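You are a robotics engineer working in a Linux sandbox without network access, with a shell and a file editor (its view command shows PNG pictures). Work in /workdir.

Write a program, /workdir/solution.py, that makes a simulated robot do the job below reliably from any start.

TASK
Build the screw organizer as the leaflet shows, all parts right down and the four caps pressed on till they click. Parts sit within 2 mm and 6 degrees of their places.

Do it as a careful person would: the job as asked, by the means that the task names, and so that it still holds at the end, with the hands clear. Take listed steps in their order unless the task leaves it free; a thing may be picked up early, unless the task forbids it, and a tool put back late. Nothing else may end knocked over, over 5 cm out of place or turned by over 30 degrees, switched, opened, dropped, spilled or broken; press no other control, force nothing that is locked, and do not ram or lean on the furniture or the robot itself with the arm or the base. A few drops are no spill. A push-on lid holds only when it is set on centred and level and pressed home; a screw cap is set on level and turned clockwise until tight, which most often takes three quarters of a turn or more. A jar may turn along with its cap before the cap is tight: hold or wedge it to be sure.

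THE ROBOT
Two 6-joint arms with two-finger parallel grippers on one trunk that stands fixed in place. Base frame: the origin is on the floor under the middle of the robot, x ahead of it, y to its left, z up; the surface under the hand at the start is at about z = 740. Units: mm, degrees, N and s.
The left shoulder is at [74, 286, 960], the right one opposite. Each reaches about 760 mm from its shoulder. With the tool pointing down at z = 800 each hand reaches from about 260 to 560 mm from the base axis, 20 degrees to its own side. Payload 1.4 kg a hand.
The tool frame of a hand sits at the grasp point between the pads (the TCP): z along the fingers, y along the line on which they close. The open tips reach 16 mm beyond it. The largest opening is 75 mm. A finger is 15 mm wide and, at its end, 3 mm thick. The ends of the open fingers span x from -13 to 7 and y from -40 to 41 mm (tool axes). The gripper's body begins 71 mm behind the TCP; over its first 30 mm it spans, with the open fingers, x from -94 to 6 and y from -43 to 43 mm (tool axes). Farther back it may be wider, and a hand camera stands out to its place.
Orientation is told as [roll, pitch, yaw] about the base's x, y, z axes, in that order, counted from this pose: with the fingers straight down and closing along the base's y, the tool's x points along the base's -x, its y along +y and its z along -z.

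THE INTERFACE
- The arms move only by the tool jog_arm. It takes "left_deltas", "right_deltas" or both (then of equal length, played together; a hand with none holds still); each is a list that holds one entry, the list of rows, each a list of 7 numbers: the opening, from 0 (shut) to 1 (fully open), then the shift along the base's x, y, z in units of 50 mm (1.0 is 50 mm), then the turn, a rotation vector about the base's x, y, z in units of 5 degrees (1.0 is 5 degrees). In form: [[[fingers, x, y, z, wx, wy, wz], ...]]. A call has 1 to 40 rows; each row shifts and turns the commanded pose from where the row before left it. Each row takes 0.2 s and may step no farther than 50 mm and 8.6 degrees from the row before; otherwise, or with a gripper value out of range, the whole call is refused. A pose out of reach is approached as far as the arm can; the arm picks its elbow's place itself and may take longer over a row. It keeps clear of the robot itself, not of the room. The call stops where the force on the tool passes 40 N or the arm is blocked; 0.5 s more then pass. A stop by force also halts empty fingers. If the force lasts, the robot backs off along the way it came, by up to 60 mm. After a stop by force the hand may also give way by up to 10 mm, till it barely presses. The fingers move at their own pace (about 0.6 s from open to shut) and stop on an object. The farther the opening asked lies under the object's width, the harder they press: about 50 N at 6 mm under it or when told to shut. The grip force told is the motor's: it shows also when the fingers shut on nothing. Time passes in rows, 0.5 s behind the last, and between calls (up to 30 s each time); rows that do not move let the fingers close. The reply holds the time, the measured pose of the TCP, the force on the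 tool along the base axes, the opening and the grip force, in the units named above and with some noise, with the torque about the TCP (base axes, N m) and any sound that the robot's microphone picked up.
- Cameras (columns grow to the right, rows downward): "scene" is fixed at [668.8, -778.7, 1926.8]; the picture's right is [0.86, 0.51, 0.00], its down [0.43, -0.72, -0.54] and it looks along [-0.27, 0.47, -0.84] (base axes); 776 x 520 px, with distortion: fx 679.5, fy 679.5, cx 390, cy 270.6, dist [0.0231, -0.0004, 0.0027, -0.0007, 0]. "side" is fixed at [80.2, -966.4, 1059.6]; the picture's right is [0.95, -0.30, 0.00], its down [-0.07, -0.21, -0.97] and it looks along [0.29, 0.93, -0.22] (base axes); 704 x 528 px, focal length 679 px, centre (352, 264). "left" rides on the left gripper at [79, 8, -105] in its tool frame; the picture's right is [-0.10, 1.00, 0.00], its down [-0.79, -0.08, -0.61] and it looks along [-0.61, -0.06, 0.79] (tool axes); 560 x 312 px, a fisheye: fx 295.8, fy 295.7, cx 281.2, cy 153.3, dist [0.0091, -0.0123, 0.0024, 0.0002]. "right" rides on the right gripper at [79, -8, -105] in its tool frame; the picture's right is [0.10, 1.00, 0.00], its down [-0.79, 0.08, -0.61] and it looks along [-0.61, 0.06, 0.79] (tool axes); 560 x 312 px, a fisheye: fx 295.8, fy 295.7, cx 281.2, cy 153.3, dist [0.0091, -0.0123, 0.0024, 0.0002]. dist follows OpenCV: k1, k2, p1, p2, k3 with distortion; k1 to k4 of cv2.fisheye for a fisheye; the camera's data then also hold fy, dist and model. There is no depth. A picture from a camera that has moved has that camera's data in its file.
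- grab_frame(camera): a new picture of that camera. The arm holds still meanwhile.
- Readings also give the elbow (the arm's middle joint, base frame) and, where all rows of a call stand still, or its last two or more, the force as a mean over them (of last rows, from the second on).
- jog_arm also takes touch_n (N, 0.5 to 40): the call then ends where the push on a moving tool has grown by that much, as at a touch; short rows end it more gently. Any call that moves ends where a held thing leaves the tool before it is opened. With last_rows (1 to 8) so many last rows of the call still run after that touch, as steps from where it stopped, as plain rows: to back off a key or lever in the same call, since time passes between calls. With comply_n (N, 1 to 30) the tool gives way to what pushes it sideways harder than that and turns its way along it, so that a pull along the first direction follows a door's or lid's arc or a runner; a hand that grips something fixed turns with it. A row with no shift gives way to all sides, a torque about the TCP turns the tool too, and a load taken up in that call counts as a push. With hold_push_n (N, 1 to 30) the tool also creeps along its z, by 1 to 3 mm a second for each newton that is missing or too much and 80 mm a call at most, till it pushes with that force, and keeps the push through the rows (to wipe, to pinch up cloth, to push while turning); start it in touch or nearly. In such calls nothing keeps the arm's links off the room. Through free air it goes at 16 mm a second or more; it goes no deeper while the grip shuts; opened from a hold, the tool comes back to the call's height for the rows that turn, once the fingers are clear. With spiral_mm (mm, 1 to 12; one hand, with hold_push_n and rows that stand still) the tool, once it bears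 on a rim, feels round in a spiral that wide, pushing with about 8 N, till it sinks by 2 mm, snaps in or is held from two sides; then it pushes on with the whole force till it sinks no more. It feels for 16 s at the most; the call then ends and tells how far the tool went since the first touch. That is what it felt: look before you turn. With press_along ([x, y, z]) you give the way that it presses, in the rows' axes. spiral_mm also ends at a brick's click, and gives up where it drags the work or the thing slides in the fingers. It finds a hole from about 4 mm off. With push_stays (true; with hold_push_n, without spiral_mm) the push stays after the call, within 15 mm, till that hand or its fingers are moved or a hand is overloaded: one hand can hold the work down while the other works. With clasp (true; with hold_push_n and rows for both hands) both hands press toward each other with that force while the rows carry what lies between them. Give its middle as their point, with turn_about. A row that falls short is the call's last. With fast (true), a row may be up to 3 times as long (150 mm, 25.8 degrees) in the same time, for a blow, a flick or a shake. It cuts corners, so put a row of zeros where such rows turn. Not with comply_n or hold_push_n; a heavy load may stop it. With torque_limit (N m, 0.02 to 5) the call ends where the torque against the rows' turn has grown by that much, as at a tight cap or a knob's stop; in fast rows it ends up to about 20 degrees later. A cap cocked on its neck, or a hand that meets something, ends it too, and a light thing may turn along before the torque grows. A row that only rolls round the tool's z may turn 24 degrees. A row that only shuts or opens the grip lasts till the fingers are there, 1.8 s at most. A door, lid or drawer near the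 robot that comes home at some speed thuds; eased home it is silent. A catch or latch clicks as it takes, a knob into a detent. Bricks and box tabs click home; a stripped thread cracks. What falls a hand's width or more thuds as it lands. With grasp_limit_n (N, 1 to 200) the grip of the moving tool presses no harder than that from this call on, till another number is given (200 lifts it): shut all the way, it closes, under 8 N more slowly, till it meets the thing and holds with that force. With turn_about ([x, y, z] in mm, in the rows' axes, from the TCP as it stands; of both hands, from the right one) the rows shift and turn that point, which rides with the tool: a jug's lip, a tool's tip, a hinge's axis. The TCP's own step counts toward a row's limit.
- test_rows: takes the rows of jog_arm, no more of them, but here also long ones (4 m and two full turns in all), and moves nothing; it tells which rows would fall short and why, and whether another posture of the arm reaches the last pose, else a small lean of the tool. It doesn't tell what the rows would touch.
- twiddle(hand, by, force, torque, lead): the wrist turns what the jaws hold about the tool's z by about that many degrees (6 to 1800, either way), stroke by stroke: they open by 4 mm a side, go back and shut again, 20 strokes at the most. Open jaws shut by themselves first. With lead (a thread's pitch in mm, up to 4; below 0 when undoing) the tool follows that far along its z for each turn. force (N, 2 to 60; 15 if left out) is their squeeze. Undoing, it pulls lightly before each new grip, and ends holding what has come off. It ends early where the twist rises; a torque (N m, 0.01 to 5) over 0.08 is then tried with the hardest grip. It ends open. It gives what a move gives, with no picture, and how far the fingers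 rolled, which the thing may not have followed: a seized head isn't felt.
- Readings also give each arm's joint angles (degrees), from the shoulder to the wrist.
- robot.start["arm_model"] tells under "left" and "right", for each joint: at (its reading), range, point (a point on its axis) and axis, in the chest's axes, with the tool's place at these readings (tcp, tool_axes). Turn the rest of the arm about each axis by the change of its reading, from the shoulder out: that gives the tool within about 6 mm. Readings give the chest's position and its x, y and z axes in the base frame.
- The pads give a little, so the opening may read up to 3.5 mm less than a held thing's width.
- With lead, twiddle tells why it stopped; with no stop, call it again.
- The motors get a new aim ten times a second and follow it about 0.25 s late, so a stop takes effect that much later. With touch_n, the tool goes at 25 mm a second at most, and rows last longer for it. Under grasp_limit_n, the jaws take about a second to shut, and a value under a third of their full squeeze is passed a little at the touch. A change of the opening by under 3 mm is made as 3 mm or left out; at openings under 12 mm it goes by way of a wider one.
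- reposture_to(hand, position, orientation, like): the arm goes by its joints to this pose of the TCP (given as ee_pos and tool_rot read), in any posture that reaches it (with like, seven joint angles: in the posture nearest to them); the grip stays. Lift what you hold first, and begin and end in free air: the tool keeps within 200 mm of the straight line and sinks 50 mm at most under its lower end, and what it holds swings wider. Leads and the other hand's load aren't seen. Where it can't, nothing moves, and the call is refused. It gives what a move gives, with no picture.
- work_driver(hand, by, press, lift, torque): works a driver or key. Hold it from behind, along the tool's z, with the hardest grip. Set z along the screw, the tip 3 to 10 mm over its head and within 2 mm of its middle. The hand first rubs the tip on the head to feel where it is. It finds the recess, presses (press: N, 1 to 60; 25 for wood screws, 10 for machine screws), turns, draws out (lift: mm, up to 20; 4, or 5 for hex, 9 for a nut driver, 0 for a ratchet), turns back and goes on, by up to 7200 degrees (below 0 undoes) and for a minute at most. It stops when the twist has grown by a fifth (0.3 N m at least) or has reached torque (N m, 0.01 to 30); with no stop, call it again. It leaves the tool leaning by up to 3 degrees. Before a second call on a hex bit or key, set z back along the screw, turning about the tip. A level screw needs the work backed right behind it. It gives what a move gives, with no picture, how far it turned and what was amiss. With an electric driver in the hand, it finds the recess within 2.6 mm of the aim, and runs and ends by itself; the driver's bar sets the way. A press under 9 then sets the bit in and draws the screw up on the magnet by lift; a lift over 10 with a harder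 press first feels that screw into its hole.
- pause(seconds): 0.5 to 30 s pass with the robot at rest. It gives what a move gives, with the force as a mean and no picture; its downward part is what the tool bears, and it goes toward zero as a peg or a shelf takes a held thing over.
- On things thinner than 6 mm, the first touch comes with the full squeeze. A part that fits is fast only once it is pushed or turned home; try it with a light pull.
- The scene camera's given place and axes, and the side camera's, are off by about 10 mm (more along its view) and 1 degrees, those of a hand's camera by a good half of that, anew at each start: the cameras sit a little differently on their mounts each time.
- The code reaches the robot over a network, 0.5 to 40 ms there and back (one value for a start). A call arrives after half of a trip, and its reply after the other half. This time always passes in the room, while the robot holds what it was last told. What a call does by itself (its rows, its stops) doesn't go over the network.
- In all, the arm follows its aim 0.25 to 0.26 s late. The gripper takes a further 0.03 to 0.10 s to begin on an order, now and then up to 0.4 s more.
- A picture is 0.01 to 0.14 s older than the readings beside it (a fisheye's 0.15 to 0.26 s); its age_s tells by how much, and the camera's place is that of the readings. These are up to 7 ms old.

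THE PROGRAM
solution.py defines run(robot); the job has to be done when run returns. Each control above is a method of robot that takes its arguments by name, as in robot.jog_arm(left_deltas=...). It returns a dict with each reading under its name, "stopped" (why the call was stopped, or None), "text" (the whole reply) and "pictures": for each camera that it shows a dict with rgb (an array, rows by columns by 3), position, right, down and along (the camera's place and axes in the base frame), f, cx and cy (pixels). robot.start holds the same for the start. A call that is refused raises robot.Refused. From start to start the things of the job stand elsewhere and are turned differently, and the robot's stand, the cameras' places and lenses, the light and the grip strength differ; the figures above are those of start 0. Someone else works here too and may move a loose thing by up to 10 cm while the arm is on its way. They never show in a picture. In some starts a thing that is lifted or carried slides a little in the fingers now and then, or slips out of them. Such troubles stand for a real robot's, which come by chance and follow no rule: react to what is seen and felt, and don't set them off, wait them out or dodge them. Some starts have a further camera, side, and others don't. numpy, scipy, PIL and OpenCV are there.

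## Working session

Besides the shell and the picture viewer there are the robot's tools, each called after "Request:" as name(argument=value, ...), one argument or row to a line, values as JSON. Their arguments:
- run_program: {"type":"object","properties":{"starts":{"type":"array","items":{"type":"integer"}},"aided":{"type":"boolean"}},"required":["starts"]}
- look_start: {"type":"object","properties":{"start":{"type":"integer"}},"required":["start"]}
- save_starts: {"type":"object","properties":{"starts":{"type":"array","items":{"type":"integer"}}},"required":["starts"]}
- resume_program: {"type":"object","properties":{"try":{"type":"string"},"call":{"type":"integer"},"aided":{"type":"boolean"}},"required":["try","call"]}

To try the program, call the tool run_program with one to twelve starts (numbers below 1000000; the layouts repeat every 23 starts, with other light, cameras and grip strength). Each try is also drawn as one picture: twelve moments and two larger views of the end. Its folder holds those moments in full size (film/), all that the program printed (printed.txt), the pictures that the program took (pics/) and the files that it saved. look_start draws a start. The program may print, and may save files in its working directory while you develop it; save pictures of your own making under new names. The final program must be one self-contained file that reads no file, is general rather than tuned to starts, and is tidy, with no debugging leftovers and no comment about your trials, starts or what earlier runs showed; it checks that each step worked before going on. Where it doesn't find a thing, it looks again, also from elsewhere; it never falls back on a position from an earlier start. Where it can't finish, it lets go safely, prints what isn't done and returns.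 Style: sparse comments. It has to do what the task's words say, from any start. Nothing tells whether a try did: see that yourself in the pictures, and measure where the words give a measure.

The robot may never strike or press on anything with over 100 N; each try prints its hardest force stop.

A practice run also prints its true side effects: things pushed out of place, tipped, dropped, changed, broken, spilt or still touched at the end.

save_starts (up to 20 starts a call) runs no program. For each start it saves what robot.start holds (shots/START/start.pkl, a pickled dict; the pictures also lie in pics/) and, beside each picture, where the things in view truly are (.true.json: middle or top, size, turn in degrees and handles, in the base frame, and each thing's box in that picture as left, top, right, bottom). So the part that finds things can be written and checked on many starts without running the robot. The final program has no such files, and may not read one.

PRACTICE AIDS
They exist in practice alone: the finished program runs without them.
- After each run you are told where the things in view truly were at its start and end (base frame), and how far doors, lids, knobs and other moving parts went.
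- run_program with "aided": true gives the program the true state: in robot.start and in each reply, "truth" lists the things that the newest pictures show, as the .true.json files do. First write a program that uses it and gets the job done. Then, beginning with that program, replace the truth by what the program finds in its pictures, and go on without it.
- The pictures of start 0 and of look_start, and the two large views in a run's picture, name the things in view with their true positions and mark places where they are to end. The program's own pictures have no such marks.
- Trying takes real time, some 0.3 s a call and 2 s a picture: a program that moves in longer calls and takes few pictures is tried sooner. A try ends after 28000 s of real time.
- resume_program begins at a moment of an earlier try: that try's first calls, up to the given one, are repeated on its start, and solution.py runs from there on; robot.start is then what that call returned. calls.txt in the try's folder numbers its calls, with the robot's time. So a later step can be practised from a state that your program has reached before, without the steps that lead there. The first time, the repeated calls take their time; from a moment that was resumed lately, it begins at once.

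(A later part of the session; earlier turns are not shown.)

```bash
cd /workdir; cat src/m_insert.py src/p_main.py
```

```text
# ---------------------------------------------------------------- setting a part in

HOVER, DIP, WALL_SLOPE = 4, 5, 11


class Insertion:
    """Sets the part that an arm holds into a site, watched by its own camera and the other hand's."""

    def __init__(self, handler, planner, arm, site):
        self.handler, self.scene, self.mover, self.arm, self.site = handler, handler.scene, handler.mover, arm, site
        self.part, self.kind = arm.part, arm.part.kind
        reach = planner.place(arm, self.kind, site, self.mover.room(), inv(squared(arm.grip, arm.planned))[None], np.array([arm.width]))
        arm.grip, arm.planned = arm.grip @ inv(reach.twins[0]), arm.planned @ inv(reach.twins[0])
        arm.take(arm.read)
        self.release, self.lean = reach.stances[0]
        keys = move(site, self.kind.keys)
        self.mates = [p for key in keys for p in self.scene.parts
                      if p.kind is self.kind.mate and p.site is not None and norm(p.site[:2, 3] - key[:2]) < 40]
        self.first = norm(move(self.scene.kit, keys) - arm.chain.root).argmin()
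        self.cameras, self.grip, self.entered = [arm], arm.grip, np.zeros(len(keys), bool)

    def goal(self, height):
        """The part's pose at a height over the site, in line with its mates; those it has entered it draws upright."""
        T = shift(Z, height) @ self.site
        if self.mates:
            keys, limit = move(T, self.kind.keys), np.where(self.entered, self.kind.mate.play.max(), 4)[:, None]
            off = np.array([move(mate.T @ inv(mate.site), key) for mate, key in zip(self.mates, keys)]) - keys
            wanted = keys + np.clip(off, -limit, limit)
            swing = np.cross(unit(keys[-1] - keys[0]), unit(wanted[-1] - wanted[0]))
            T = nudge(T, np.r_[(wanted - keys).mean(0) * [1, 1, 0], swing * Z])
        return leaned(self.kind, T, self.lean)

    def crossing(self, rim):
        """The pose at a rim and which keys pass it. A wall goes in by one corner and leans on that post for room."""
        T, keys = self.goal(self.kind.rims[rim]), self.kind.keys
        if self.kind not in WALLS:
            return T, np.ones(len(keys), bool)
        k, side = (self.first + rim) % 2, np.sign(keys[self.first, 0])
        slope = turn(Y, side * WALL_SLOPE / norm(keys[1] - keys[0]) / DEG)
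        return T @ shift(X, side * (-2, 1)[rim]) @ pose(keys[k]) @ slope @ pose(-keys[k]), np.arange(2) == k

    def tool_for(self, T):
        return T @ inv(self.arm.grip)

    def drift(self):
        """How the keys move for a radian of the shoulder."""
        arm = self.arm
        return slopes(lambda q: move(arm.model.tool(q) @ arm.grip, self.kind.keys).mean(1), arm.q)[:, 1]

    def hover(self, rim, aside):
        """The tool pose from which the shoulder alone dips the keys through a rim, and the errors against it."""
        arm, keys, way = self.arm, self.kind.keys, self.drift()
        T, passing = self.crossing(rim)
        q = arm.model.solve(self.tool_for(pose(self.site[:3, :2] @ aside) @ T))
        tool = arm.model.tool(q + SHOULDER_JOINT * HOVER / way[2])
        allowed = 0.5 * self.kind.play * np.where(passing, 1, 2.5)[:, None]

        def errors(tools):
            off = move(tools @ arm.grip, keys) - move(tool @ arm.grip, keys)
            level = (off - off[..., 2:] * way / way[2]) @ self.site[:3, :2] / allowed
            return np.concatenate([level.reshape(off.shape[:-2] + (-1,)), off[..., 2] / 2,
                                   gap(tools, tool)[..., 3:] / (1.5 * DEG)], -1)

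        return tool, errors

    def offset(self, rim):
        """Where the keys that pass a rim are against it, in the site's axes."""
        T, passing = self.crossing(rim)
        return (move(self.part.T, self.kind.keys) - move(T, self.kind.keys))[passing].mean(0) @ self.site[:3, :3]

    def height(self):
        return (self.kind.foot(self.part.T) - self.kind.foot(self.site))[2, 3]

    def bundle(self, views):
        arm, mates = self.arm, self.mates
        tool = views[0].T @ inv(arm.model.mount())
        self.part.T = tool @ arm.grip
        return Bundle([self.part] + mates, [tool[:3, 3]] + [m.kind.foot(m.site)[:3, 3] for m in mates],
                      [tool @ squared(arm.grip, arm.planned)] + [m.site for m in mates],
                      [spread((0.8, 0.6, 0.8), (0.8, 1, 0.8), tool)] + [m.kind.slack(m.site) for m in mates],
                      views, self.scene.bodies(self.part, *mates))

    def doubt(self, views, rim):
        """How loosely some views would fix the keys against their places, measured by the play."""
        bundle, total = self.bundle(views), []
        cov = bundle.foresee()
        for k, key in enumerate(move(self.part.T, self.kind.keys)):
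            K = bundle.change(0, key) - (bundle.change(1 + k, key) if self.mates else 0)
            K = self.site[:3, :3].T @ K[:3] / np.r_[self.kind.play, 1][:, None]
            total.append(np.trace(K @ cov @ K.T))
        return np.sqrt(np.average(total, weights=0.15 + self.crossing(rim)[1]))

    def post_watcher(self, rim):
        """Brings the other hand's camera to where it adds most to what the own one sees."""
        arm, other = self.arm, self.arm.other
        keys = move(self.part.T, self.kind.keys)[self.crossing(rim)[1]]
        spot, nearest = keys.mean(0), 140 + norm(keys - keys.mean(0)).max()
        heights = self.release or -self.kind.press, self.release, self.kind.rims[0] + 40
        q = arm.model.rough(np.array([arm.tool] + [self.tool_for(self.goal(h)) for h in heights]), LEAST_BEND)

        def aim(hand, camera, bodies):
            L = lever(spot, camera[:3, 3])
            hand.lens.T, hand.lens.cov = camera, L @ spread(0.15, 0.1) @ L.T
            hand.lens.blockers = bodies
            return hand.lens

        def cost(q, cameras):
            to = cameras[:, :3, 3] - spot
            return norm(to) / 130 + (unit(to) @ unit(own.eye - spot)) ** 2 + 1.5 * RANDOM.random(len(q))

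        own, other.asked = aim(arm, arm.tool @ arm.model.mount(), arm.bodies()), 0
        busy = self.mover.cloud(arm, q)
        bands = [(3, 25), (25, 60)] if self.kind is CAP else [(12, 40), (40, 75)]
        postures, cameras = map(np.concatenate, zip(*(
            self.mover.vantages(other, spot, (nearest, 420), band, cost, 20, busy) for band in bands)))
        doubts = np.array([self.doubt([own, aim(other, camera, arm.bodies() + other.bodies(posture))], rim)
                           for posture, camera in zip(postures, cameras)])
        note('  watcher', np.sort(doubts)[::10], len(doubts), 'own', self.doubt([own], rim).round(2))
        if any(self.mover.try_go(other, postures[k]) for k in np.argsort(doubts)[:6]):
            self.cameras = [arm, other]
        elif len(self.cameras) == 1:
            self.cameras = [arm, *self.scene.mounts]

    def measure(self, afresh=False):
        """Finds the part in the hand and its mates in new pictures; afresh, it may have slid."""
        arm, views = self.arm, self.scene.shoot(*self.cameras)
        if not any(view.placed and view.fisheye for view in views):
            raise Trouble('the kit is not where it was')
        for again in (afresh, True):
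            if again:
                self.handler.regrip(arm, views, 1.5, 2.5)
            qualities = self.bundle(views).fit()
            note('   bundle', qualities, gap(inv(arm.tool) @ self.part.T @ inv(arm.planned), np.eye(4)) / np.repeat([1, DEG], 3),
                 *[gap(m.T, m.site) / np.repeat([1, DEG], 3) for m in self.mates])
            if qualities[0] > 0.45:
                arm.grip = inv(arm.tool) @ self.part.T
                break
        else:
            arm.take(arm.read)
            arm.misses += 1
            raise Trouble(f'the {self.kind.name} is not seen in the hand')
        if norm(move(arm.grip, self.kind.keys) - move(self.grip, self.kind.keys)).max() > 9:
            raise Trouble(f'the {self.kind.name} has slid in the hand')

    def line_up(self, rim, aside):
        for look in range(5):
            tool, errors = self.hover(rim, aside)
            note('  lineup', errors(self.arm.tool))
            if look and abs(errors(self.arm.tool)).max() < 1.2:
                return
            if apart(tool, self.arm.tool)[0] > 4:
                self.arm.line(tool, 25)
            self.arm.trim(errors, 6)
            self.measure()

    def pass_rim(self, rim):
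        """Dips the keys through a rim. Each miss tells where the gap is not, and so where to try next."""
        arm, play = self.arm, self.kind.play
        gaps, odds, aside = RANDOM.standard_t(3, (400, 2)) * 0.4, np.ones(400), np.zeros(2)
        for attempt in range(6):
            self.line_up(rim, aside)
            for deeper in (0, 3):
                arm.dip(-(self.offset(rim)[2] + DIP + deeper) / self.drift()[2], False)
                felt = -self.offset(rim)[2]
                self.measure()
                note(' DIP', self.kind.name, rim, attempt, 'felt %.1f seen %.1f' % (felt, -self.offset(rim)[2]), self.offset(rim), aside)
                if self.offset(rim)[2] < -2.2:
                    self.entered |= self.crossing(rim)[1]
                    return
            odds *= np.where((abs(gaps - self.offset(rim)[:2]) < 0.8 * play).all(1), 0.3, 1)
            likely = (abs(gaps[:, None] - gaps) < 0.6 * play).all(2) @ odds
            aside = gaps[likely.argmax()]
            arm.dip((HOVER - self.offset(rim)[2]) / self.drift()[2], True)
            if attempt == 2:
                self.post_watcher(rim)
                self.measure(True)
        self.give_up('does not go in')

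    def give_up(self, reason):
        self.arm.misses += 1
        for mate in self.mates:
            mate.home = False
        raise Trouble(f'the {self.kind.name} {reason}')

    def lower(self, height):
        self.arm.line(self.tool_for(self.goal(height)), 25, False)

    def seat(self):
        """Lowers the part and presses it home, unless the hand has no room to go that far."""
        arm = self.arm
        if self.kind in WALLS:
            for _ in range(3):
                self.lower(EARLY)
                self.measure()
                note(' LOWER seen %.1f' % self.height())
                if self.height() < EARLY + 4:
                    break
            else:
                self.give_up('jams between the posts')
        if self.release:
            return
        self.lower(-1.5)
        if self.kind is CAP and self.mates:
            self.handler.bear_down(arm, self.part.T[:3, 3], (6, 13, 19, 24, 28))
            return
        for force in (4, 9, 15):
            if self.height() > 3:
                self.lower(-1.5)
            arm.press(-force * Z, arm.tool[:3, 3])
            felt, f = self.height(), arm.force
            self.measure()
            note(' PRESS', force, 'felt %.1f seen %.1f' % (felt, self.height()), f, False)
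            if self.height() < 0.8:
                break
        arm.rest(3)
        if self.height() > 8:
            self.give_up('jams on its way down')

    def run(self):
        arm, part = self.arm, self.part
        part.clicks_before = self.scene.clicks
        self.mover.come(arm, self.tool_for(self.crossing(0)[0]), Z, 12)
        for rim in range(len(self.kind.rims)):
            if not rim or self.kind in WALLS:
                self.post_watcher(rim)
                self.measure(True)
            self.pass_rim(rim)
        self.seat()
        part.site = self.site
        self.handler.open(arm)
        self.mover.leave(arm, upward(arm.tool))
        return self.scene.shoot(*self.cameras)


# ---------------------------------------------------------------- the job

PATIENCE = 10


class Builder:
    def __init__(self, robot):
        self.scene = Scene(robot)
        self.mover = Mover(self.scene)
        self.looker, self.planner = Looker(self.scene, self.mover), Planner(self.scene, self.mover)
        self.handler = Handler(self.scene, self.mover)
        self.part = self.site = None

    def open_sites(self, kind):
        return [site for site in kind.sites if not any(part.site is site for part in self.scene.parts)]

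    def carry(self, part, site):
        """Takes a part to a site, through as many hands as it needs. Gives pictures of it as it was let go."""
        for _ in range(7):
            holds, T = self.planner.holds(part, site)
            if not part.held:
                self.handler.pick(holds[0], part, T)
            elif len(holds) > 1:
                self.handler.hand_over(*holds[:2], self.planner.meetings(part.kind, *holds[:2], 6))
            else:
                return Insertion(self.handler, self.planner, holds[0].arm, site).run()
        raise Trouble(f'the {part.kind.name} does not come to lie right in the hand')

    def locate(self, part, views):
        """Finds a part that was let go in or over its site. Gives how high its keys stand."""
        kind, site, others, views = part.kind, part.site, self.scene.bodies(part), list(views)
        rise = max(part.T[2, 3] - site[2, 3], 0)
        middle = shift(Z, -rise / 2) @ part.T
        for look in range(4):
            if look or not views:
                views += self.looker.close_up(part, views) or self.scene.shoot(*self.scene.mounts)
            home = refit(part.solid, site, kind.foot(site), kind.slack(site), views, others)
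            free = refit(part.solid, middle, middle, spread((0.8, 0.8, 1 + rise / 2), 2), views, others, 2)
            fit = free if free.score > home.score + 0.06 * home.count else home
            note(' LOCATE', 'home', gap(home.T, site) / np.repeat([1, DEG], 3), 'q %.2f n %d s %.0f' % (home.quality, home.count, home.score),
                 'free', gap(free.T, site) / np.repeat([1, DEG], 3), 'q %.2f n %d s %.0f' % (free.quality, free.count, free.score))
            if fit.quality > 0.5 and fit.count > 50:
                break
        off = move(fit.T, kind.keys) - move(site, kind.keys)
        if fit.quality < 0.4 or norm(off[:, :2]).max() > 6 or fit.T[2, 2] < 0.96:
            part.site, part.certain = None, False
            raise Trouble(f'the {kind.name} is not in its place')
        part.T, part.certain = fit.T, True
        return off[:, 2]

    def finish(self, part, views=()):
        """Checks a part that was let go in its site, and pushes it down until it is home."""
        snaps = part.kind is CAP
        for force in (22, 28, 32, None) if snaps else (5, 10, 18, None):
            if snaps and self.scene.clicks > part.clicks_before:
                note(' FINAL', '[0]')
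                part.T, part.home = part.site, True
                return
            rises = self.locate(part, views)
            if rises.max() < (1.5 if force is None else -np.inf if snaps else 1):
                note(' FINAL', gap(part.T, part.site) / np.repeat([1, DEG], 3))
                part.home = True
                return
            if force:
                along = np.clip((rises - rises.mean()) @ part.kind.keys[:, 0] / 8, -40, 40) * bool(part.kind.stock)
                spot = move(part.T, np.array([along, 0, part.solid.high[2]]))
                views = self.handler.push(*self.planner.poke(part, spot, rises.mean()), rises.mean(), force)
        part.site = None
        raise Trouble(f'the {part.kind.name} does not go down')

    def next_job(self):
        """The part to work on and where it is to go, or None when all are home."""
        parts = self.scene.parts
        if self.part is not None and self.part.held:
            return self.part, self.site
        for part in parts:
            if part.site is not None and not part.home:
                return part, part.site
        for kind in ORDER:
            sites = self.open_sites(kind)
            if sites:
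                cap = kind in (POST, LONG_DIVIDER) and self.planner.walled_in()
                if cap:
                    return cap, self.planner.free_hole(cap)
                loose = [part for part in self.scene.loose if part.kind is kind]
                if not loose:
                    raise Trouble(f'no {kind.name} is found')
                return self.planner.jobs(kind, loose, sites)[0]

    def step(self):
        """Deals with one more part; tells whether there was one."""
        self.scene.follow_kit()
        job = self.next_job()
        if job is None:
            return False
        part, site = self.part, self.site = job
        views = self.carry(part, site) if part.site is None else []
        if any(site is hole for hole in CAP_HOLDER):
            self.locate(part, views)
            part.site = None
        else:
            self.finish(part, views)
        self.part = None
        return True

    def get_clear(self):
        """Notes what the hands have lost and raises them off the work."""
        arms = self.scene.arms
        for arm in arms:
            if arm.part is not None:
                with contextlib.suppress(Stopped):
                    arm.rest()
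                if arm.opening < arm.width - GIVE:
                    arm.part.held, arm.part.T, arm.part = False, None, None
        if arms[0].part is arms[1].part is not None:
            self.handler.open(arms[0])
        for arm in sorted(arms, key=lambda arm: arm.part is not None):
            if arm.part is None:
                self.mover.separate(arm)
            else:
                arm.part.held = True
            if self.mover.spare(arm, arm.q[None], NOBODY)[0] < 0:
                self.mover.leave(arm, upward(arm.tool))

    def take_stock(self):
        """Finds out where the kit and all loose parts are."""
        scene = self.scene
        if not scene.mounts and not scene.find_kit():
            for arm in scene.arms:
                self.mover.park(arm)
            raise Trouble('the kit is not found')
        self.get_clear()
        scene.follow_kit()
        for part in scene.loose:
            if not part.certain:
                part.views = []
                self.looker.inspect(part)
        if any(part.T is None for part in scene.parts):
            self.looker.find_missing()
        for part in scene.loose:
            self.planner.enrich(part)

    def blame(self):
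        """After a step has failed: the part in work counts it, and loose ones near a hand may have been moved."""
        if self.part is not None:
            self.part.fails += 1
        for part in self.scene.loose:
            if not part.kind.stock and any(apart(arm.tool, part.T)[0] < 90 for arm in self.scene.arms):
                part.certain = False

    def build(self):
        troubles = collections.Counter()
        while max(troubles.values(), default=0) < PATIENCE:
            try:
                self.take_stock()
                while self.step():
                    pass
                return
            except (Trouble, self.scene.robot.Refused) as trouble:
                note('TROUBLE', trouble)
                print('Trying again:', trouble)
                troubles[sum(part.home for part in self.scene.parts)] += 1
                self.blame()

    def withdraw(self):
        """Sets down what is still held and takes both hands away."""
        for _ in range(4):
            try:
                self.get_clear()
                for arm in self.scene.arms:
                    if arm.part is not None:
                        self.handler.put_down(arm, self.planner.resting_place(arm))
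                for arm in self.scene.arms:
                    self.mover.park(arm)
                return
            except (Trouble, self.scene.robot.Refused) as trouble:
                print('Withdrawing:', trouble)


def run(robot):
    builder = Builder(robot)
    builder.build()
    builder.withdraw()
    left = collections.Counter(part.kind.name for part in builder.scene.parts if not part.home)
    if left:
        print('Not in place:', ', '.join(f'{count} x {name}' for name, count in left.items()))
    else:
        print('The organizer is built.')
```

```bash
cd /workdir; cat src/e_scene.py src/f_find.py; cat dev/full.py dev/log.py; cat build.py
```

```text
# ---------------------------------------------------------------- what is where

def match_kit(view, bodies, yaws, reach):
    """Slides a drawing of the kit over the picture as laid onto the table. Gives the score and the kit's offset."""
    step, weights, start = 5, np.array([3, 2, 0.6]), view.T
    sizes = np.array([135, 435])
    best = -1, np.eye(4)
    for yaw in yaws:
        view.T = turn(Z, -yaw) @ start
        xs, ys = (np.arange(-n, n + 1, step) for n in sizes)
        material = Hits(bodies, view.eye, unit(grid(xs, ys, [20]) - view.eye)).material
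        drawing = np.float32(LIT[np.where(material == UNKNOWN, TABLE, material)] * weights).reshape(len(xs), -1, 3)
        xs, ys = (np.arange(-n, n + 1, step) for n in sizes + reach)
        pixels = view.project(grid(xs, ys, [20]))
        seen = view.shows(pixels) & (Hits(view.blockers, view.eye, unit(grid(xs, ys, [20]) - view.eye)).body < 0)
        laid = np.clip(view.tint(pixels), -1.2, 1.2) * weights
        laid, seen = np.float32(laid * seen[:, None]).reshape(len(xs), -1, 3), np.float32(seen).reshape(len(xs), -1)

        def total(a, b):
            return cv2.matchTemplate(a, np.ascontiguousarray(b), cv2.TM_CCORR)

        ones = np.ones(drawing.shape[:2], np.float32)
        n = total(seen, ones) + 1
        a = np.stack([total(np.ascontiguousarray(laid[..., c]), ones) for c in range(3)], -1)
        b = np.stack([total(seen, drawing[..., c]) for c in range(3)], -1)
        score = (total(laid, drawing) - (a * b).sum(-1) / n) / np.sqrt(
            (total((laid ** 2).sum(-1), ones) - (a * a).sum(-1) / n + 50)
            * (total(seen, (drawing ** 2).sum(-1)) - (b * b).sum(-1) / n + 50))
        i, j = np.unravel_index(score.argmax(), score.shape)
        if score[i, j] > best[0]:
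            best = score[i, j], turn(Z, yaw) @ pose([i * step - reach, j * step - reach, 0])
    view.T = start
    return best


class Trouble(Exception):
    """A step did not work."""


class Stopped(Trouble):
    """The robot cut a move short."""


class Scene:
    """The arms, the parts and the cameras, all placed in the kit's frame."""

    def __init__(self, robot):
        self.robot = robot
        self.arms = [Arm(robot, hand) for hand in ('left', 'right')]
        self.arms[0].other, self.arms[1].other = self.arms[::-1]
        self.parts = [Part(kind, T) for kind in ORDER for T in kind.stock or [None] * len(kind.sites)]
        self.mounts, self.placed_at, self.slid = {}, {}, np.eye(4)

    @property
    def kit(self):
        """The kit's pose in the robot's base frame."""
        return inv(self.arms[0].model.stand)

    @property
    def clicks(self):
        return sum(arm.clicks for arm in self.arms)

    @property
    def loose(self):
        return [p for p in self.parts if p.T is not None and p.site is None and not p.held]

    def bodies(self, *but):
        return KIT + [p for p in self.parts if p.T is not None and p not in but]

    def _landmarks(self):
        """What a camera is placed by, and what may hide it."""
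        loose = [p for p in self.parts if p.T is not None and not (p.home or p.kind.stock and p.certain and not p.fails)]
        return self.bodies(*loose), loose

    def _grab(self, name):
        view = View(self.robot.grab_frame(camera=name)['pictures'][name])
        view.name = name
        return view

    def _put(self, view, T):
        view.T = T
        view.blockers = self.arms[0].bodies() + self.arms[1].bodies()

    def find_kit(self):
        """Finds the kit in the fixed cameras' pictures, and those cameras by the kit."""
        marks, _ = self._landmarks()
        for name in ('scene', 'side'):
            if name not in self.robot.start['pictures'] or name in self.mounts:
                continue
            view = self._grab(name)
            kit = self.arms[0].model.kit
            self._put(view, inv(kit) @ view.told)
            score, offset = match_kit(view, marks, range(-30, 31, 5), 80 if self.mounts else 350)
            view.T = inv(offset) @ view.T
            view.tune(marks)
            L = lever(np.zeros(3), view.eye)
            cov = L @ spread(6, (1, 1, 2.5)) @ L.T + spread((10, 10, 15), 0.05)
            if fit_camera(view, view.T, cov, marks, [], (14, 6, 3, 2), 600).quality > 0.42 and score > 0.4:
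                if not self.mounts:
                    self.arms[0].model.kit = self.arms[1].model.kit = kit @ offset
                self.mounts[name] = view.T
        return bool(self.mounts)

    def follow_kit(self):
        """Looks whether the kit has slid on the table, and if so tells all places anew."""
        (name, mount), (marks, loose) = next(iter(self.mounts.items())), self._landmarks()
        view, = self.shoot(name)
        L, ends = lever(np.zeros(3), view.eye), grid(span(115), span(415), [0])
        cov = L @ spread((4, 4, 0.05), (0.01, 0.01, 0.6)) @ L.T + spread(0.01, 0.001)
        fit = fit_camera(view, mount, cov, marks, loose, (6, 3, 2))
        if fit.quality < 0.55:
            view.T = mount
            start = inv(match_kit(view, marks, range(-15, 16, 3), 110)[1]) @ mount
            fit = max(fit, fit_camera(view, start, cov * 2, marks, loose, (10, 5, 3, 2), 300), key=lambda fit: fit.score)
        d = gap(mount @ inv(fit.T), np.eye(4)) * [1, 1, 0, 0, 0, 1]
        offset = pose(d[:3], d[3:])
        note('kit', d / np.repeat([1, DEG], 3), 'q %.2f n %d' % (fit.quality, fit.count))
        if fit.quality > 0.42 and norm(move(offset, ends) - ends).max() > 2:
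            note('KIT SLID')
            self.mounts = {name: inv(offset) @ T for name, T in self.mounts.items()}
            self.slid, self.placed_at = self.slid @ offset, {}
            for part in self.parts:
                if part.T is not None and lowest(part.solid, part.T) < MAT_Z / 2:
                    part.T, part.views = inv(offset) @ part.T, []
            for arm in self.arms:
                arm.model.slide(offset)
                arm.take(arm.read)

    def shoot(self, *cameras):
        """New pictures from hands or named fixed cameras, each with its camera placed."""
        views = [self._grab(getattr(camera, 'hand', camera)) for camera in cameras]
        for camera, view in zip(cameras, views):
            if isinstance(camera, Arm):
                self._place(camera, view)
            else:
                self._put(view, self.mounts[camera])
                view.tune(self.bodies())
        return views

    def _place(self, arm, view):
        model, (marks, loose) = arm.model, self._landmarks()
        moved = abs(arm.read - self.placed_at.get(arm, np.inf)).max() > 0.01 * DEG
        view.T = arm.tool @ model.mount()
        if moved and arm.part is None:
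            self._fit_fingers(arm, view)
        T, cov, J = model.predict(lambda x: model.links(arm.q, x)[3] @ model.mount(x))
        self._put(view, T)
        view.tune(marks + loose)
        doubt = view.doubt(cov)
        starts = [(T, doubt)]
        if doubt > 10:
            starts += [(inv(match_kit(view, marks, range(-6, 7, 3), 60)[1]) @ T, 8), (T, doubt / 2)]
        view.fit = max((fit_camera(view, T, cov, marks, loose, *stages_for(pixels), start) for start, pixels in starts),
                       key=lambda fit: fit.score)
        view.placed = view.fit.quality > 0.45 and view.fit.count > 20 * min(doubt, 10)
        if view.placed:
            view.T, view.cov = view.fit.T, view.fit.cov
            if moved:
                model.update(T, cov, J, view.fit)
            note('    cam', arm.hand, gap(view.T, T) / np.repeat([1, DEG], 3), 'q %.2f n %d' % (view.fit.quality, view.fit.count))
            self.placed_at[arm] = arm.read
            arm.take(arm.read)
            view.tune(marks + loose)
        else:
            note('    cam LOST', arm.hand, 'q %.2f n %d' % (view.fit.quality, view.fit.count))
            view.T, view.cov = T, cov

    def _fit_fingers(self, arm, view):
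        """Refines the camera's place on the hand by the fingers' outline."""
        T, cov, J = arm.model.predict(lambda x: view.T @ inv(arm.model.mount(x)))
        doubt = np.sqrt(np.trace(cov[:3, :3])) * 1.5
        if doubt > 0.6 and abs(arm.opening - arm.asked) < 2:
            cov = cov + spread(0.5, 0.3)
            fit = fit_bodies(lambda T: gripper(T, min(arm.asked, 74.4), FINGER_SEEN)[:2], T, cov, [view], self.bodies(),
                             *stages_for(doubt + 1))
            if fit.quality > 0.5:
                arm.model.update(T, cov, J, fit)


# ---------------------------------------------------------------- finding loose parts

class Evidence:
    """How much each spot of some pictures speaks for a material where the known bodies show none of it."""

    def __init__(self, views, bodies, material):
        self.views, self.maps = views, []
        trust = np.array([2, 2, 2, 0.4, 0.4, 0.5, 1.2])
        trust[material] = 0
        for view in views:
            xs, ys = (np.arange(0.5, n, 2) for n in view.size)
            pixels = grid(ys, xs)[:, ::-1]
            hits, odds = view.hits(bodies, pixels), view.odds(pixels)
            wanted, expected = odds[:, material], odds[np.arange(len(odds)), hits.material]
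            ratio = np.clip(np.log((wanted + 0.01) / (0.85 * expected + 0.15 * (1 - wanted) + 0.01)), -2, 2)
            ratio, depth, most = (np.float32(a).reshape(len(ys), -1) for a in (ratio, hits.depth, trust[hits.material]))
            self.maps.append((np.minimum(ratio, cv2.erode(most, np.ones((3, 3)))), cv2.erode(depth, np.ones((2, 2)))))

    def _read(self, k, points):
        view, (ratio, depth) = self.views[k], self.maps[k]
        pixels = view.project(points)
        to = view.eye - points
        seen = view.shows(pixels) & (sample(depth, pixels / 2 - 0.25) > norm(to) - 5)
        return sample(ratio, pixels / 2 - 0.25) * seen, seen, to

    def at(self, points):
        """The mean over the pictures that show each point, less where they are few."""
        values, seen, _ = zip(*(self._read(k, points) for k in range(len(self.views))))
        return np.sum(values, 0) / (np.sum(seen, 0) + 1)

    def over(self, solid, poses, count=120):
        """The sum over the solid's outline at each pose, in square centimetres."""
        points, areas = solid.patches(count)
        points, areas = move(poses, points), areas @ np.swapaxes(poses[:, :3, :3], 1, 2)
        total = np.zeros(len(poses))
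        for k, view in enumerate(self.views):
            if view.shows(view.project(poses[:1, :3, 3]), -40)[0]:
                value, _, to = self._read(k, points)
                total += (value * np.maximum((areas * unit(to)).sum(-1), 0)).sum(1) * (1 if view.fisheye else 0.5)
        return total / 100 + 2 * np.minimum(lowest(solid, poses) + 1, 0)


def climb(score, poses, mm, degrees, rounds=9, keep=12, brood=14):
    """Random local search from the best of some poses."""
    values = score(poses)
    for size in np.geomspace(1, 0.15, rounds):
        best = np.argsort(-values)[:keep]
        steps = RANDOM.normal(size=(len(best) * brood, 6)) * np.repeat([mm, degrees * DEG], 3) * size
        young = nudge(np.repeat(poses[best], brood, 0), steps * (RANDOM.random(steps.shape) < 0.6))
        poses, values = np.concatenate([poses[best], young]), np.r_[values[best], score(young)]
    return poses[values.argmax()], values.max()


def lowest(solid, T):
    return move(T, solid.corners)[..., 2].min(-1)


def guesses(kind, spot, reach, n=900):
    """Poses in which a part may rest near a spot: on one of its sides, or leaning any way."""
    sides = np.concatenate([turn(X, (0, 0, 90, 180, 270)), turn(Y, (90, 270))])
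    poses = turn(Z, RANDOM.uniform(0, 360, n)) @ sides[RANDOM.integers(len(sides), size=n)]
    poses[::3] = pose(w=RANDOM.normal(size=(n, 3))[::3] * 0.5) @ poses[::3]
    poses[:, 2, 3] = RANDOM.choice([0, 0, MAT_Z, MAT_Z, 18, BASE_Z], n) - lowest(kind.solid, poses)
    poses[:, :2, 3] = spot[:2] + RANDOM.normal(size=(n, 2)) * reach
    return poses


def look_alikes(kind, T):
    """The poses that give a part nearly the same outline."""
    flips = np.array([np.eye(4), turn(X, 180)])
    if kind is CAP:
        rests = np.concatenate([flips, turn(Z, np.arange(0, 360, 60)) @ turn(X, CAP_TIPPED)])
        return np.concatenate([T @ flips, pose(T[:3, 3]) @ rests])
    if kind is POST:
        return T @ products(np.array([*flips, shift(Z, 12) @ flips[1], shift(Z, 8)]), turn(Z, (0, 90, 180, 270)))
    return T @ flips


def seeing(views, kind, T, count=6):
    """The pictures that show most of a part."""
    def gain(view):
        pixels = view.project(move(T, kind.solid.patches(30)[0]))
        return (view.shows(pixels) & (view.hits([], pixels).body < 0)).sum() * view.f[0] / norm(T[:3, 3] - view.eye)

    gains = np.array([gain(view) for view in views])
    return [views[k] for k in np.argsort(-gains)[:count] if gains[k] > 0.15 * gains.max()] or views[:1]


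def levelled(T, degrees):
    """The pose with its most upright axis set upright, if that takes less than so many degrees."""
    k = abs(T[2, :3]).argmax()
    w = np.cross(T[:3, k] * np.sign(T[2, k]), Z)
    return nudge(T, np.r_[0, 0, 0, w]) if norm(w) < degrees * DEG else None


def fit_resting(kind, T, views, others, mm, degrees):
    """Fits a part that lies still, and takes it as level where it nearly is."""
    near = min(norm(T[:3, 3] - view.eye) / view.f[0] for view in views)
    fit = fit_part(kind.solid, T, spread(mm, degrees), views, others, *stages_for(mm / near))
    level = levelled(fit.T, 10 if kind is CAP else 4)
    if level is not None:
        flat = fit_part(kind.solid, level, spread(1.2, (0.2, 0.2, 2)), views, others, (5, 3, 2.5))
        if flat.score > fit.score - 0.04 * fit.count:
            return flat
    return fit


def overlaps(kind, T, others):
    core = move(T, 0.6 * kind.solid.patches(30)[0])
    return any(body.solid.holds(move(inv(body.T), core)).mean() > 0.15 for body in others)


def identify(kind, T, views, others, room):
    """The best fit among the look-alikes of a pose; its lead is by how much it beats any that lies otherwise."""
    views, fits = seeing(views, kind, T), []
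    for U in look_alikes(kind, T):
        U = shift(Z, max(-lowest(kind.solid, U), 0)) @ U
        fit = fit_resting(kind, U, views, others, 1.5, 8 if kind is CAP else 5)
        floating = room.above(move(fit.T, kind.solid.skin(4)), 2)
        fit.score -= 0.02 * fit.count * np.clip(max(floating, -lowest(kind.solid, fit.T)) - 2, 0, 8)
        if overlaps(kind, fit.T, others):
            fit.score, fit.quality = -fit.count, 0
        fits.append(fit)
    best = max(fits, key=lambda fit: fit.score)
    rivals = [fit.score for fit in fits if apart(fit.T @ kind.twins, best.T)[1].min() > 22]
    best.lead = best.score - max(rivals, default=-np.inf)
    return best


def search(scene, views, missing, room):
    """Looks all over the table for parts of one material; gives those it finds their poses, the clear ones first."""
    def name(kind, fit):
        part = next((part for part in missing if part.T is None and part.kind is kind), None)
        if part is not None and not overlaps(kind, fit.T, scene.bodies()):
            part.settle(fit, views)

    xs, ys = np.arange(-230, 290, 4), np.arange(-440, 441, 4)
    spots, unclear = grid(xs, ys, (5, 17, 30, 50)), []
    evidence = Evidence(views, scene.bodies(), missing[0].kind.material)
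    heat = cv2.GaussianBlur(evidence.at(spots).reshape(len(xs), len(ys), -1), (0, 0), 1.3).ravel()
    for _ in range(len(missing) + 8):
        k, options = heat.argmax(), []
        kinds = [kind for kind in ORDER if any(part.T is None and part.kind is kind for part in missing)]
        if not kinds or heat[k] < 0.35:
            break
        heat[norm(spots[:, :2] - spots[k, :2]) < 15] = 0
        for kind in kinds:
            T, value = max((climb(lambda poses: evidence.over(kind.solid, poses),
                                  guesses(kind, spots[k], kind.solid.radius / 3), 4, 12) for _ in range(2)),
                           key=lambda option: option[1])
            if value > 4:
                fit = identify(kind, T, views, scene.bodies(), room)
                options.append((fit.score + 0.3 * value, kind, fit))
                note(kind.name, spots[k], 'v %.0f q %.2f n %d s %.0f lead %.0f' % (value, fit.quality, fit.count, fit.score, fit.lead))
        if options:
            merit, kind, fit = max(options, key=lambda option: option[0])
            if fit.quality > 0.62 and fit.count > 80:
                name(kind, fit)
                heat[kind.solid.holds(move(inv(fit.T), spots), 14)] = 0
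            elif fit.quality > 0.35:
                unclear.append((merit, kind, fit))
    for _, kind, fit in sorted(unclear, key=lambda option: -option[0]):
        name(kind, fit)
import os, traceback
def save_state(b, robot, name):
    sc=b.scene
    def site(s,kind):
        return None if s is None else [k for k,t in enumerate(kind.sites+CAP_HOLDER) if t is s][0]
    st=dict(parts=[(p.T,site(p.site,p.kind),p.held,p.fails,p.certain,p.home,p.clicks_before) for p in sc.parts],mounts=sc.mounts,slid=sc.slid,start=robot.start,
            job=None if b.part is None else (sc.parts.index(b.part),site(b.site,b.part.kind)),
            arms=[(dict(x=a.model.x,P=a.model.P,kit=a.model.kit),{k:v for k,v in vars(a).items() if k not in('robot','chain','lens','model','part','other')},
                   None if a.part is None else sc.parts.index(a.part)) for a in sc.arms], n=robot.n)
    pickle.dump(st,open(name,'wb'))
def load_state(b, st):
    sc=b.scene; sc.mounts=st['mounts']; sc.slid=st['slid']
    for p,(T,k,p.held,p.fails,p.certain,p.home,p.clicks_before) in zip(sc.parts,st['parts']):
        p.T=T; p.site=None if k is None else (p.kind.sites+CAP_HOLDER)[k]
    if st['job']: b.part=sc.parts[st['job'][0]]; b.site=(b.part.kind.sites+CAP_HOLDER)[st['job'][1]]
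    for a,(m,d,k) in zip(sc.arms,st['arms']):
        vars(a.model).update(m); vars(a).update(d); a.part=None if k is None else sc.parts[k]
def run(robot):
    robot=Logged(robot); st=None
    if RESUME:
        st=pickle.load(open(RESUME,'rb')); robot.start=st['start']; robot.n=st['n']
    b=Builder(robot); t0=_time.time(); robot.deadline=t0+60*MINUTES
    seq=PLANS.get(int(os.getcwd().split('start')[-1].split('_')[0])) if 'start' in os.getcwd() else globals().get('SEQ')
    if seq:
        full=b.open_sites; seq=[(ORDER['plxwsc'.index(g[0])],[int(c) for c in g[1:]]) for g in seq.split()]
        def staged(kind):
            for k,idx in seq:
                left=[s for s in full(k) if any(s is k.sites[i] for i in idx)]
                if left: return left if k is kind else []
            return []
        b.open_sites=staged
    def mark(word):
        save_state(b,robot,'state%d.pkl'%robot.n)
        note('===',word,sum(p.home for p in b.scene.parts),'call',robot.n,'t',getattr(robot,'t',0),'real %.0f cpu %.0f'%(_time.time()-t0,_time.process_time()))
    step=b.step
    def logged_step():
        mark('step'); return step()
    b.step=logged_step
    try:
        if st: load_state(b,st)
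        b.build(); b.withdraw()
    except TimeUp: note('time is up')
    except Exception: note(traceback.format_exc()); print(traceback.format_exc()[-300:])
    finally:
        mark('end'); print('home',sum(p.home for p in b.scene.parts)); robot.dump()
import pickle, time as _time
class TimeUp(BaseException): pass
def _slim(r):
    if isinstance(r,Exception): return RuntimeError(str(r))
    r=dict(r)
    if r.get('pictures'): r['pictures']={k:{**p,'rgb':cv2.imencode('.png',np.ascontiguousarray(p['rgb']))[1]} for k,p in r['pictures'].items()}
    return r
class Logged:
    deadline=1e99
    def __init__(self, robot):
        self._r=robot; self.start=robot.start; self.Refused=robot.Refused; self.n=0
        self._f=open('calls.pkl','wb'); pickle.dump(robot.start,self._f)
    def keep(self,name,kw,r):
        pickle.dump((name,kw,_slim(r)),self._f); self._f.flush()
    def __getattr__(self, name):
        f=getattr(self._r,name)
        def call(**kw):
            if _time.time()>self.deadline: raise TimeUp
            try: r=f(**kw)
            except self.Refused as e:
                self.keep(name,kw,e); raise
            self.keep(name,kw,r); self.n+=1
            if 'time_s' in r: self.t=r['time_s']
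            return r
        return call
    def dump(self): pass
_LOG=open('dev.txt','a',buffering=1)
def note(*a):
    with np.printoptions(precision=2,suppress=True,linewidth=200): print(*a,file=_LOG)
import sys,glob
src=''.join(open(f).read() for f in sorted(glob.glob('/workdir/src/*.py')))
opts=dict(RESUME=None,STEPS=60,MINUTES=70,PLANS={})
for extra in sys.argv[1:]:
    if ':' in extra:
        k,v=extra.split(':')
        for s in k.split(','): opts['PLANS'][int(s)]=v
    elif '=' in extra: k,v=extra.split('='); opts[k]=int(v) if v.isdigit() else '/workdir/runs/'+v
    else: src+='\n\n'+open(f'/workdir/dev/{extra}.py').read()
src+='\n'+''.join(f'{k}={v!r}\n' for k,v in opts.items())
open('/workdir/solution.py','w').write(src)
compile(src,'solution.py','exec'); print(len(src.splitlines()),'lines')
```

```bash
cd /workdir; cat tools.py | head -40; cat t38.py | head -60; cat rp.py; cat st.py
```

```text
import pickle, json, numpy as np, cv2
def load(s): return pickle.load(open(f'/workdir/shots/{s}/start.pkl','rb'))
def truth(s):
    out=[]
    for c in ['scene','right','left','side']:
        try: t=json.load(open(f'/workdir/shots/{s}/pics/000_{c}.true.json'))['things']
        except FileNotFoundError: continue
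        for o in t:
            if not any(o['name']==p['name'] and o['centre']==p['centre'] for p in out): out.append(o)
    return out
def save(name,rgb): cv2.imwrite('/workdir/v/'+name+'.png',np.ascontiguousarray(rgb[...,::-1]))
def zoom(rgb,x0,y0,x1,y1,k): return cv2.resize(rgb[y0:y1,x0:x1],None,fx=k,fy=k,interpolation=cv2.INTER_CUBIC)
def plot(name,panels,cols=3,w=330,h=220):
    "panels: (title,[(x,y,style),...]); style 0 dots, 1 line"
    rows=(len(panels)+cols-1)//cols; im=np.full((rows*h,cols*w,3),255,np.uint8); C=[(200,0,0),(0,0,220),(0,150,0),(200,120,0),(150,0,150),(0,150,150)]
    for k,(title,series) in enumerate(panels):
        ox,oy=k%cols*w,k//cols*h; xs=np.concatenate([np.asarray(s[0],float) for s in series]); ys=np.concatenate([np.asarray(s[1],float) for s in series])
        x0,x1,y0,y1=xs.min(),xs.max()+1e-9,ys.min(),ys.max()+1e-9
        f=lambda x,y:(int(ox+38+(x-x0)/(x1-x0)*(w-48)),int(oy+h-20-(y-y0)/(y1-y0)*(h-40)))
        def ticks(a,b):
            s=10**np.floor(np.log10((b-a)/3+1e-12)); s*=[m for m in (1,2,5,10) if (b-a)/(s*m)<7][0]; return np.arange(np.ceil(a/s)*s,b,s)
        for t in ticks(x0,x1): cv2.line(im,f(t,y0),f(t,y1),(225,)*3); cv2.putText(im,'%g'%round(t,3),(f(t,y0)[0]-8,oy+h-6),0,.33,(0,0,0))
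        for t in ticks(y0,y1): cv2.line(im,f(x0,t),f(x1,t),(225,)*3); cv2.putText(im,'%g'%round(t,3),(ox+2,f(x0,t)[1]+3),0,.33,(0,0,0))
        cv2.putText(im,title,(ox+40,oy+13),0,.42,(0,0,0))
        for j,(x,y,st) in enumerate(series):
            P=[f(a,b) for a,b in zip(x,y)]
            if st: cv2.polylines(im,[np.array(P)],False,C[j%6],1,cv2.LINE_AA)
            else:
                for p in P: cv2.circle(im,p,2,C[j%6],-1)
    save(name,im)
def load_calls(folder):
    import os
    if os.path.exists(folder+'/log.pkl'): return pickle.load(open(folder+'/log.pkl','rb'))
    f=open(folder+'/calls.pkl','rb'); start=pickle.load(f); calls=[]
    try:
        while True: calls.append(pickle.load(f))
    except (EOFError,pickle.UnpicklingError): return start,calls
from env import *
def world(s):
    sc=Scene(Fake(load(s))); K=kitT(s)
    for a in sc.arms: a.model.kit=K; a.model.x[0]=0
    t=truth(s); posts=[p for p in sc.parts if p.kind is POST]; caps=[p for p in sc.parts if p.kind is CAP]
    for o in t:
        c=np.array(o['centre'])-K[:3,3]; yaw=o['yaw']
        if 'corner post' in o['name']:
            p=posts.pop(); p.T=pose(c)@turn(Z,yaw)@(np.eye(4) if c[2]>30 else turn(X,90*(1 if c[1]%2<1 else -1))@turn(Z,90*RANDOM.integers(4))); p.info=o
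        if 'cap' in o['name']:
            p=caps.pop(); p.info=o
            p.T=pose(c)@turn(Z,yaw)@turn(Y,o['tilt'])@shift(Z,3)
            p.T=shift(Z,max(0,-lowest(CAP.solid,p.T)))@p.T
    sc.parts=[p for p in sc.parts if p.T is not None]
    return sc
if __name__=='__main__':
  for s in (map(int,sys.argv[1:]) if sys.argv[1:] else range(23)):
    sc=world(s); mv=Mover(sc); out=[]; t0=time.time()
    for kind in ORDER:
        parts=[p for p in sc.parts if p.kind is kind]; gc=kind.grasps[2]
        pick={(a,p):Reach(a,kind,p.T,mv.room(p),20,7).cost for a in sc.arms for p in parts}
        place={(a,k):Reach(a,kind,S,mv.room(*parts),kind.entry+8,4).cost for a in sc.arms for k,S in enumerate(kind.sites)}
        D=np.array([[min((pick[a,p]+place[a,k]+gc).min() for a in sc.arms) for k in range(len(kind.sites))] for p in parts])
        best=min(itertools.permutations(range(len(kind.sites)),len(parts)),key=lambda pm:sum(min(D[i,k],50) for i,k in enumerate(pm)))
        txt=''
        for i,k in enumerate(best):
            p=parts[i]; f=lambda tab,x:''.join(a.hand[0] for a in sc.arms if tab[a,x].min()<NEVER) or '-'
            txt+=' %.1f'%D[i,k] if D[i,k]<NEVER else ' [%s>%s %s]'%(f(pick,p),f(place,k),getattr(p,'info',{}).get('tilt',''))
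        for i,k in enumerate(best): parts[i].T=kind.sites[k]
        out.append(txt)
    print(s,kitc(s).astype(int),' |'.join(out),flush=True)
"""Replay helper: G, rob = prepare('014_start59'); hook things; go()."""
import os,sys,pickle; os.environ['OMP_NUM_THREADS']='1'; os.environ['OPENBLAS_NUM_THREADS']='1'
import numpy as np, cv2
sys.path.insert(0,'/workdir'); from tools import load_calls
np.set_printoptions(precision=2,suppress=True,linewidth=190)
class Done(BaseException): pass
class Replay:
    Refused=RuntimeError
    def __init__(s,folder,last):
        s.start,s.calls=load_calls(folder); s.n=0; s.last=min(last,len(s.calls))
    def __getattr__(s,name):
        def call(**kw):
            if s.n>=s.last: raise Done
            n,k,r=s.calls[s.n]; s.n+=1
            assert n==name,(n,name,s.n)
            if isinstance(r,Exception): raise r
            r=dict(r)
            if r.get('pictures'): r['pictures']={k:{**p,'rgb':cv2.imdecode(p['rgb'],1)} for k,p in r['pictures'].items()}
            return r
        return call
def prepare(name,last=10**9):
    folder='/workdir/runs/'+name; src=open('/workdir/runs/sol%s.py'%name[:3]).read()
    d='/tmp/rp%d_%s'%(os.getpid(),name); os.makedirs(d,exist_ok=True); os.chdir(d)
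    G={'__name__':'sol'}; exec(compile(src,'sol','exec'),G); rob=Replay(folder,last)
    G['Logged'].dump=lambda s:None; G['Logged'].keep=lambda *a:None; G['save_state']=lambda *a:None
    def go():
        try: G['run'](rob)
        except Done: pass
    return G,rob,go
from env import *
def state(name,n):
    st=pickle.load(open('/workdir/runs/%s/state%d.pkl'%(name,n),'rb')); b=Builder(Fake(st['start']))
    G=dict(globals()); exec(open('/workdir/dev/full.py').read(),G); G['load_state'](b,st); return b
```

```bash
cd /workdir; cat seg.py jj.py summ.py; python seg.py 019_start109 200 240 | cut -c1-220 | head -60
```

```text
import sys,re
d,a,b=sys.argv[1],int(sys.argv[2]),int(sys.argv[3]); drop=sys.argv[4].split(',') if len(sys.argv)>4 else ['trim','cam ','lineup']
on=False
for l in open('runs/%s/dev.txt'%d):
    if l.startswith('==='): on=a<=int(l.split()[4])<=b
    if on and not any(k and l.strip().startswith(k) for k in drop): print(re.sub(r' +',' ',l.rstrip()).replace('[ ','[').replace(' ]',']')[:220])
"""jj.py run from to: joint aims and readings of each jog."""
from env import *
start,calls=load_calls('/workdir/runs/'+sys.argv[1]); a,b=int(sys.argv[2]),int(sys.argv[3]); full=len(sys.argv)>4
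arms={h:Arm(Fake(start),h) for h in('left','right')}; cmd={}
for i,(n,k,r) in enumerate(calls[:b]):
    if n=='reposture_to':
        cmd[k['hand']]=told_pose(k['position'],k['orientation'])
        if i>=a: print(i,'anchor',k['hand'],r if isinstance(r,Exception) else r.get(k['hand']+'_joint angles'))
    if n=='jog_arm' and isinstance(r,dict):
        h='left' if 'left_deltas' in k else 'right'; A=arms[h]; aims=[]
        for row in k[h+'_deltas'][0]:
            cmd[h]=nudge(cmd[h],np.array(row[1:])*ROW_UNIT); aims.append(A.chain.solve(cmd[h])/DEG)
        if i>=a:
            if full: print(np.array(aims))
            q=(np.delete(r[h+'_joint angles'],2)-A.chain.zero)*A.chain.sign
            print(i,h[0],len(aims),'t%.1f'%r['time_s'],'aim',aims[-1].round(1),'read',q,'F',r[h+'_ft_force'],r[h+'_opening'],[l[:90] for l in r['text'].split('\n') if 'heard' in l or 'stopped' in l or 'allow' in l or 'short' in l] or '')
    elif i>=a and n=='grab_frame': print(i,'pic',k['camera'])
import sys,re,glob
for d in sorted(glob.glob('runs/%s*'%sys.argv[1])):
    L=open(d+'/dev.txt').read().split('\n'); print('##',d)
    steps=[]; cur=None
    for l in L:
        if l.startswith('==='): cur=[l]; steps.append(cur)
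        elif cur: cur.append(l)
    for st in steps:
        h=st[0].split(); txt='\n'.join(st)
        kind=re.findall(r'^holds (\D+)[-\d.]+ (.*)',txt,re.M)
        arms=''.join(a[0] for a in re.findall(r"'(left|right)'",kind[0][1])) if kind else ''
        dips=' '.join('%s:%s'%(r,s) for r,s in re.findall(r'DIP \D+(\d) \d felt \S+ seen (\S+)',txt))
        pr=' '.join('%s>%s%s'%(f,s,'!' if c=='True' else '') for f,s,c in re.findall(r'PRESS (\d+) felt \S+ seen (\S+) \[.*\] (\w+)',txt))
        fin=' '.join(re.findall(r'FINAL \[(.*)\]',txt)); fin=' '.join('%.1f'%float(x) for x in fin.split())
        tr='; '.join(re.findall(r'TROUBLE (.*)',txt)+re.findall(r'^\S*(?:Error|Trouble).*',txt,re.M))
        short=len(sys.argv)>2 and not tr and dips.count(':')<5 and h[1]!='end'
        if not short: print(h[2],'c'+h[4],'t%.0f'%float(h[6]),'r'+h[8],(kind[0][0].strip() if kind else ''),arms,'T%d'%txt.count('  trim'),'D',dips,'P',pr,'F',fin,tr[:150])
=== step 3 call 228 t 393.6 real 1602 cpu 175
kit [0.02 0.07 0. 0. 0. -0.] q 0.79 n 1088
costs corner post [[8.3]] [[0, 0]]
holds corner post 8.9 [('left', [0.0, 20.0, -9.0], [0.0, -1.0, 0.08]), ('right', [0.0, -1.0, 27.0], [0.0, 0.13, -0.99])]
 travel left [-0.97 0.62 -0.8 0.4 0.03 0.06] [0.1 -0.14 0.07 -0.08 0.06 0.05] [0.1 0.08 -0.02 -0.11 -0.08 -0.02]
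 sight [0.18 0.11 -0.01 -0.19 -0.27 0.17] q 0.81 n 83
 line left [1.34 -2.28 0.9]
TEXT left ["left hand out of reach, approached as far as the arm can: row 2 (row 2: the arm would meet the robot's body; short by 5.0 mm and 0.0 degrees)"]
TROUBLE the left arm was stopped: out of reach
 line left [0.92 -0.11 -0.57]
kit [0.05 0.01 0. 0. 0. 0.] q 0.80 n 1108
 travel left [0.17 -0.43 -0.14 0.34 0.14 0.09] [0.08 -0.1 0.08 -0.11 0.05 0.04] [0.12 0.12 -0.01 -0.09 -0.07 -0.01]
inspect corner post [-188.77 321.76 13.04] q 0.82 n 106 lead 36
 travel left [0.18 -0.27 0.29 -0.3 0.16 0.16] [0.07 -0.07 0.05 -0.08 0.03 0.03] [0.13 0.14 0.01 -0.11 -0.08 -0.02]
inspect corner post [-188.94 322.31 12.43] q 0.83 n 297 lead 83
=== step 3 call 240 t 427.0 real 1672 cpu 193
kit [0.08 0.04 0. 0. 0. -0.] q 0.79 n 980
costs corner post [[8.3]] [[0, 0]]
holds corner post 9.0 [('left', [0.0, 22.0, -9.0], [0.0, -0.99, 0.11]), ('right', [0.0, 0.0, 29.0], [0.13, 0.0, -0.99])]
 travel left [-0.01 0.14 -0.29 0.32 0.03 -0.38] [0.07 -0.09 0.08 -0.11 0.03 0.07] [0.13 0.15 0.04 -0.09 -0.08 -0.06]
 sight [0.42 -0.02 0.05 -0.32 -0.14 -0.1] q 0.81 n 83
TEXT left ["left hand out of reach, approached as far as the arm can: row 3 (row 3: the arm would meet the robot's body; short by 5.0 mm and 0.0 degrees)"]
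TROUBLE the left arm was stopped: out of reach
 line left [1.27 0.97 -0.63]
kit [0.05 0.05 0. 0. 0. -0.] q 0.80 n 1109
 travel left [0.13 -0.12 0.4 -0.16 0.12 -0.06] [0.05 -0.07 0.04 -0.1 0.01 0.07] [0.14 0.16 0.07 -0.1 -0.07 -0.06]
inspect corner post [-188.71 322.07 12.85] q 0.81 n 89 lead 30
 travel left [0.14 -0.08 0.18 -0.19 -0.07 0.18] [0.04 -0.07 0.02 -0.08 0.02 0.05] [0.13 0.15 0.05 -0.11 -0.07 -0.05]
inspect corner post [-188.72 322.82 12.24] q 0.82 n 269 lead 85
```

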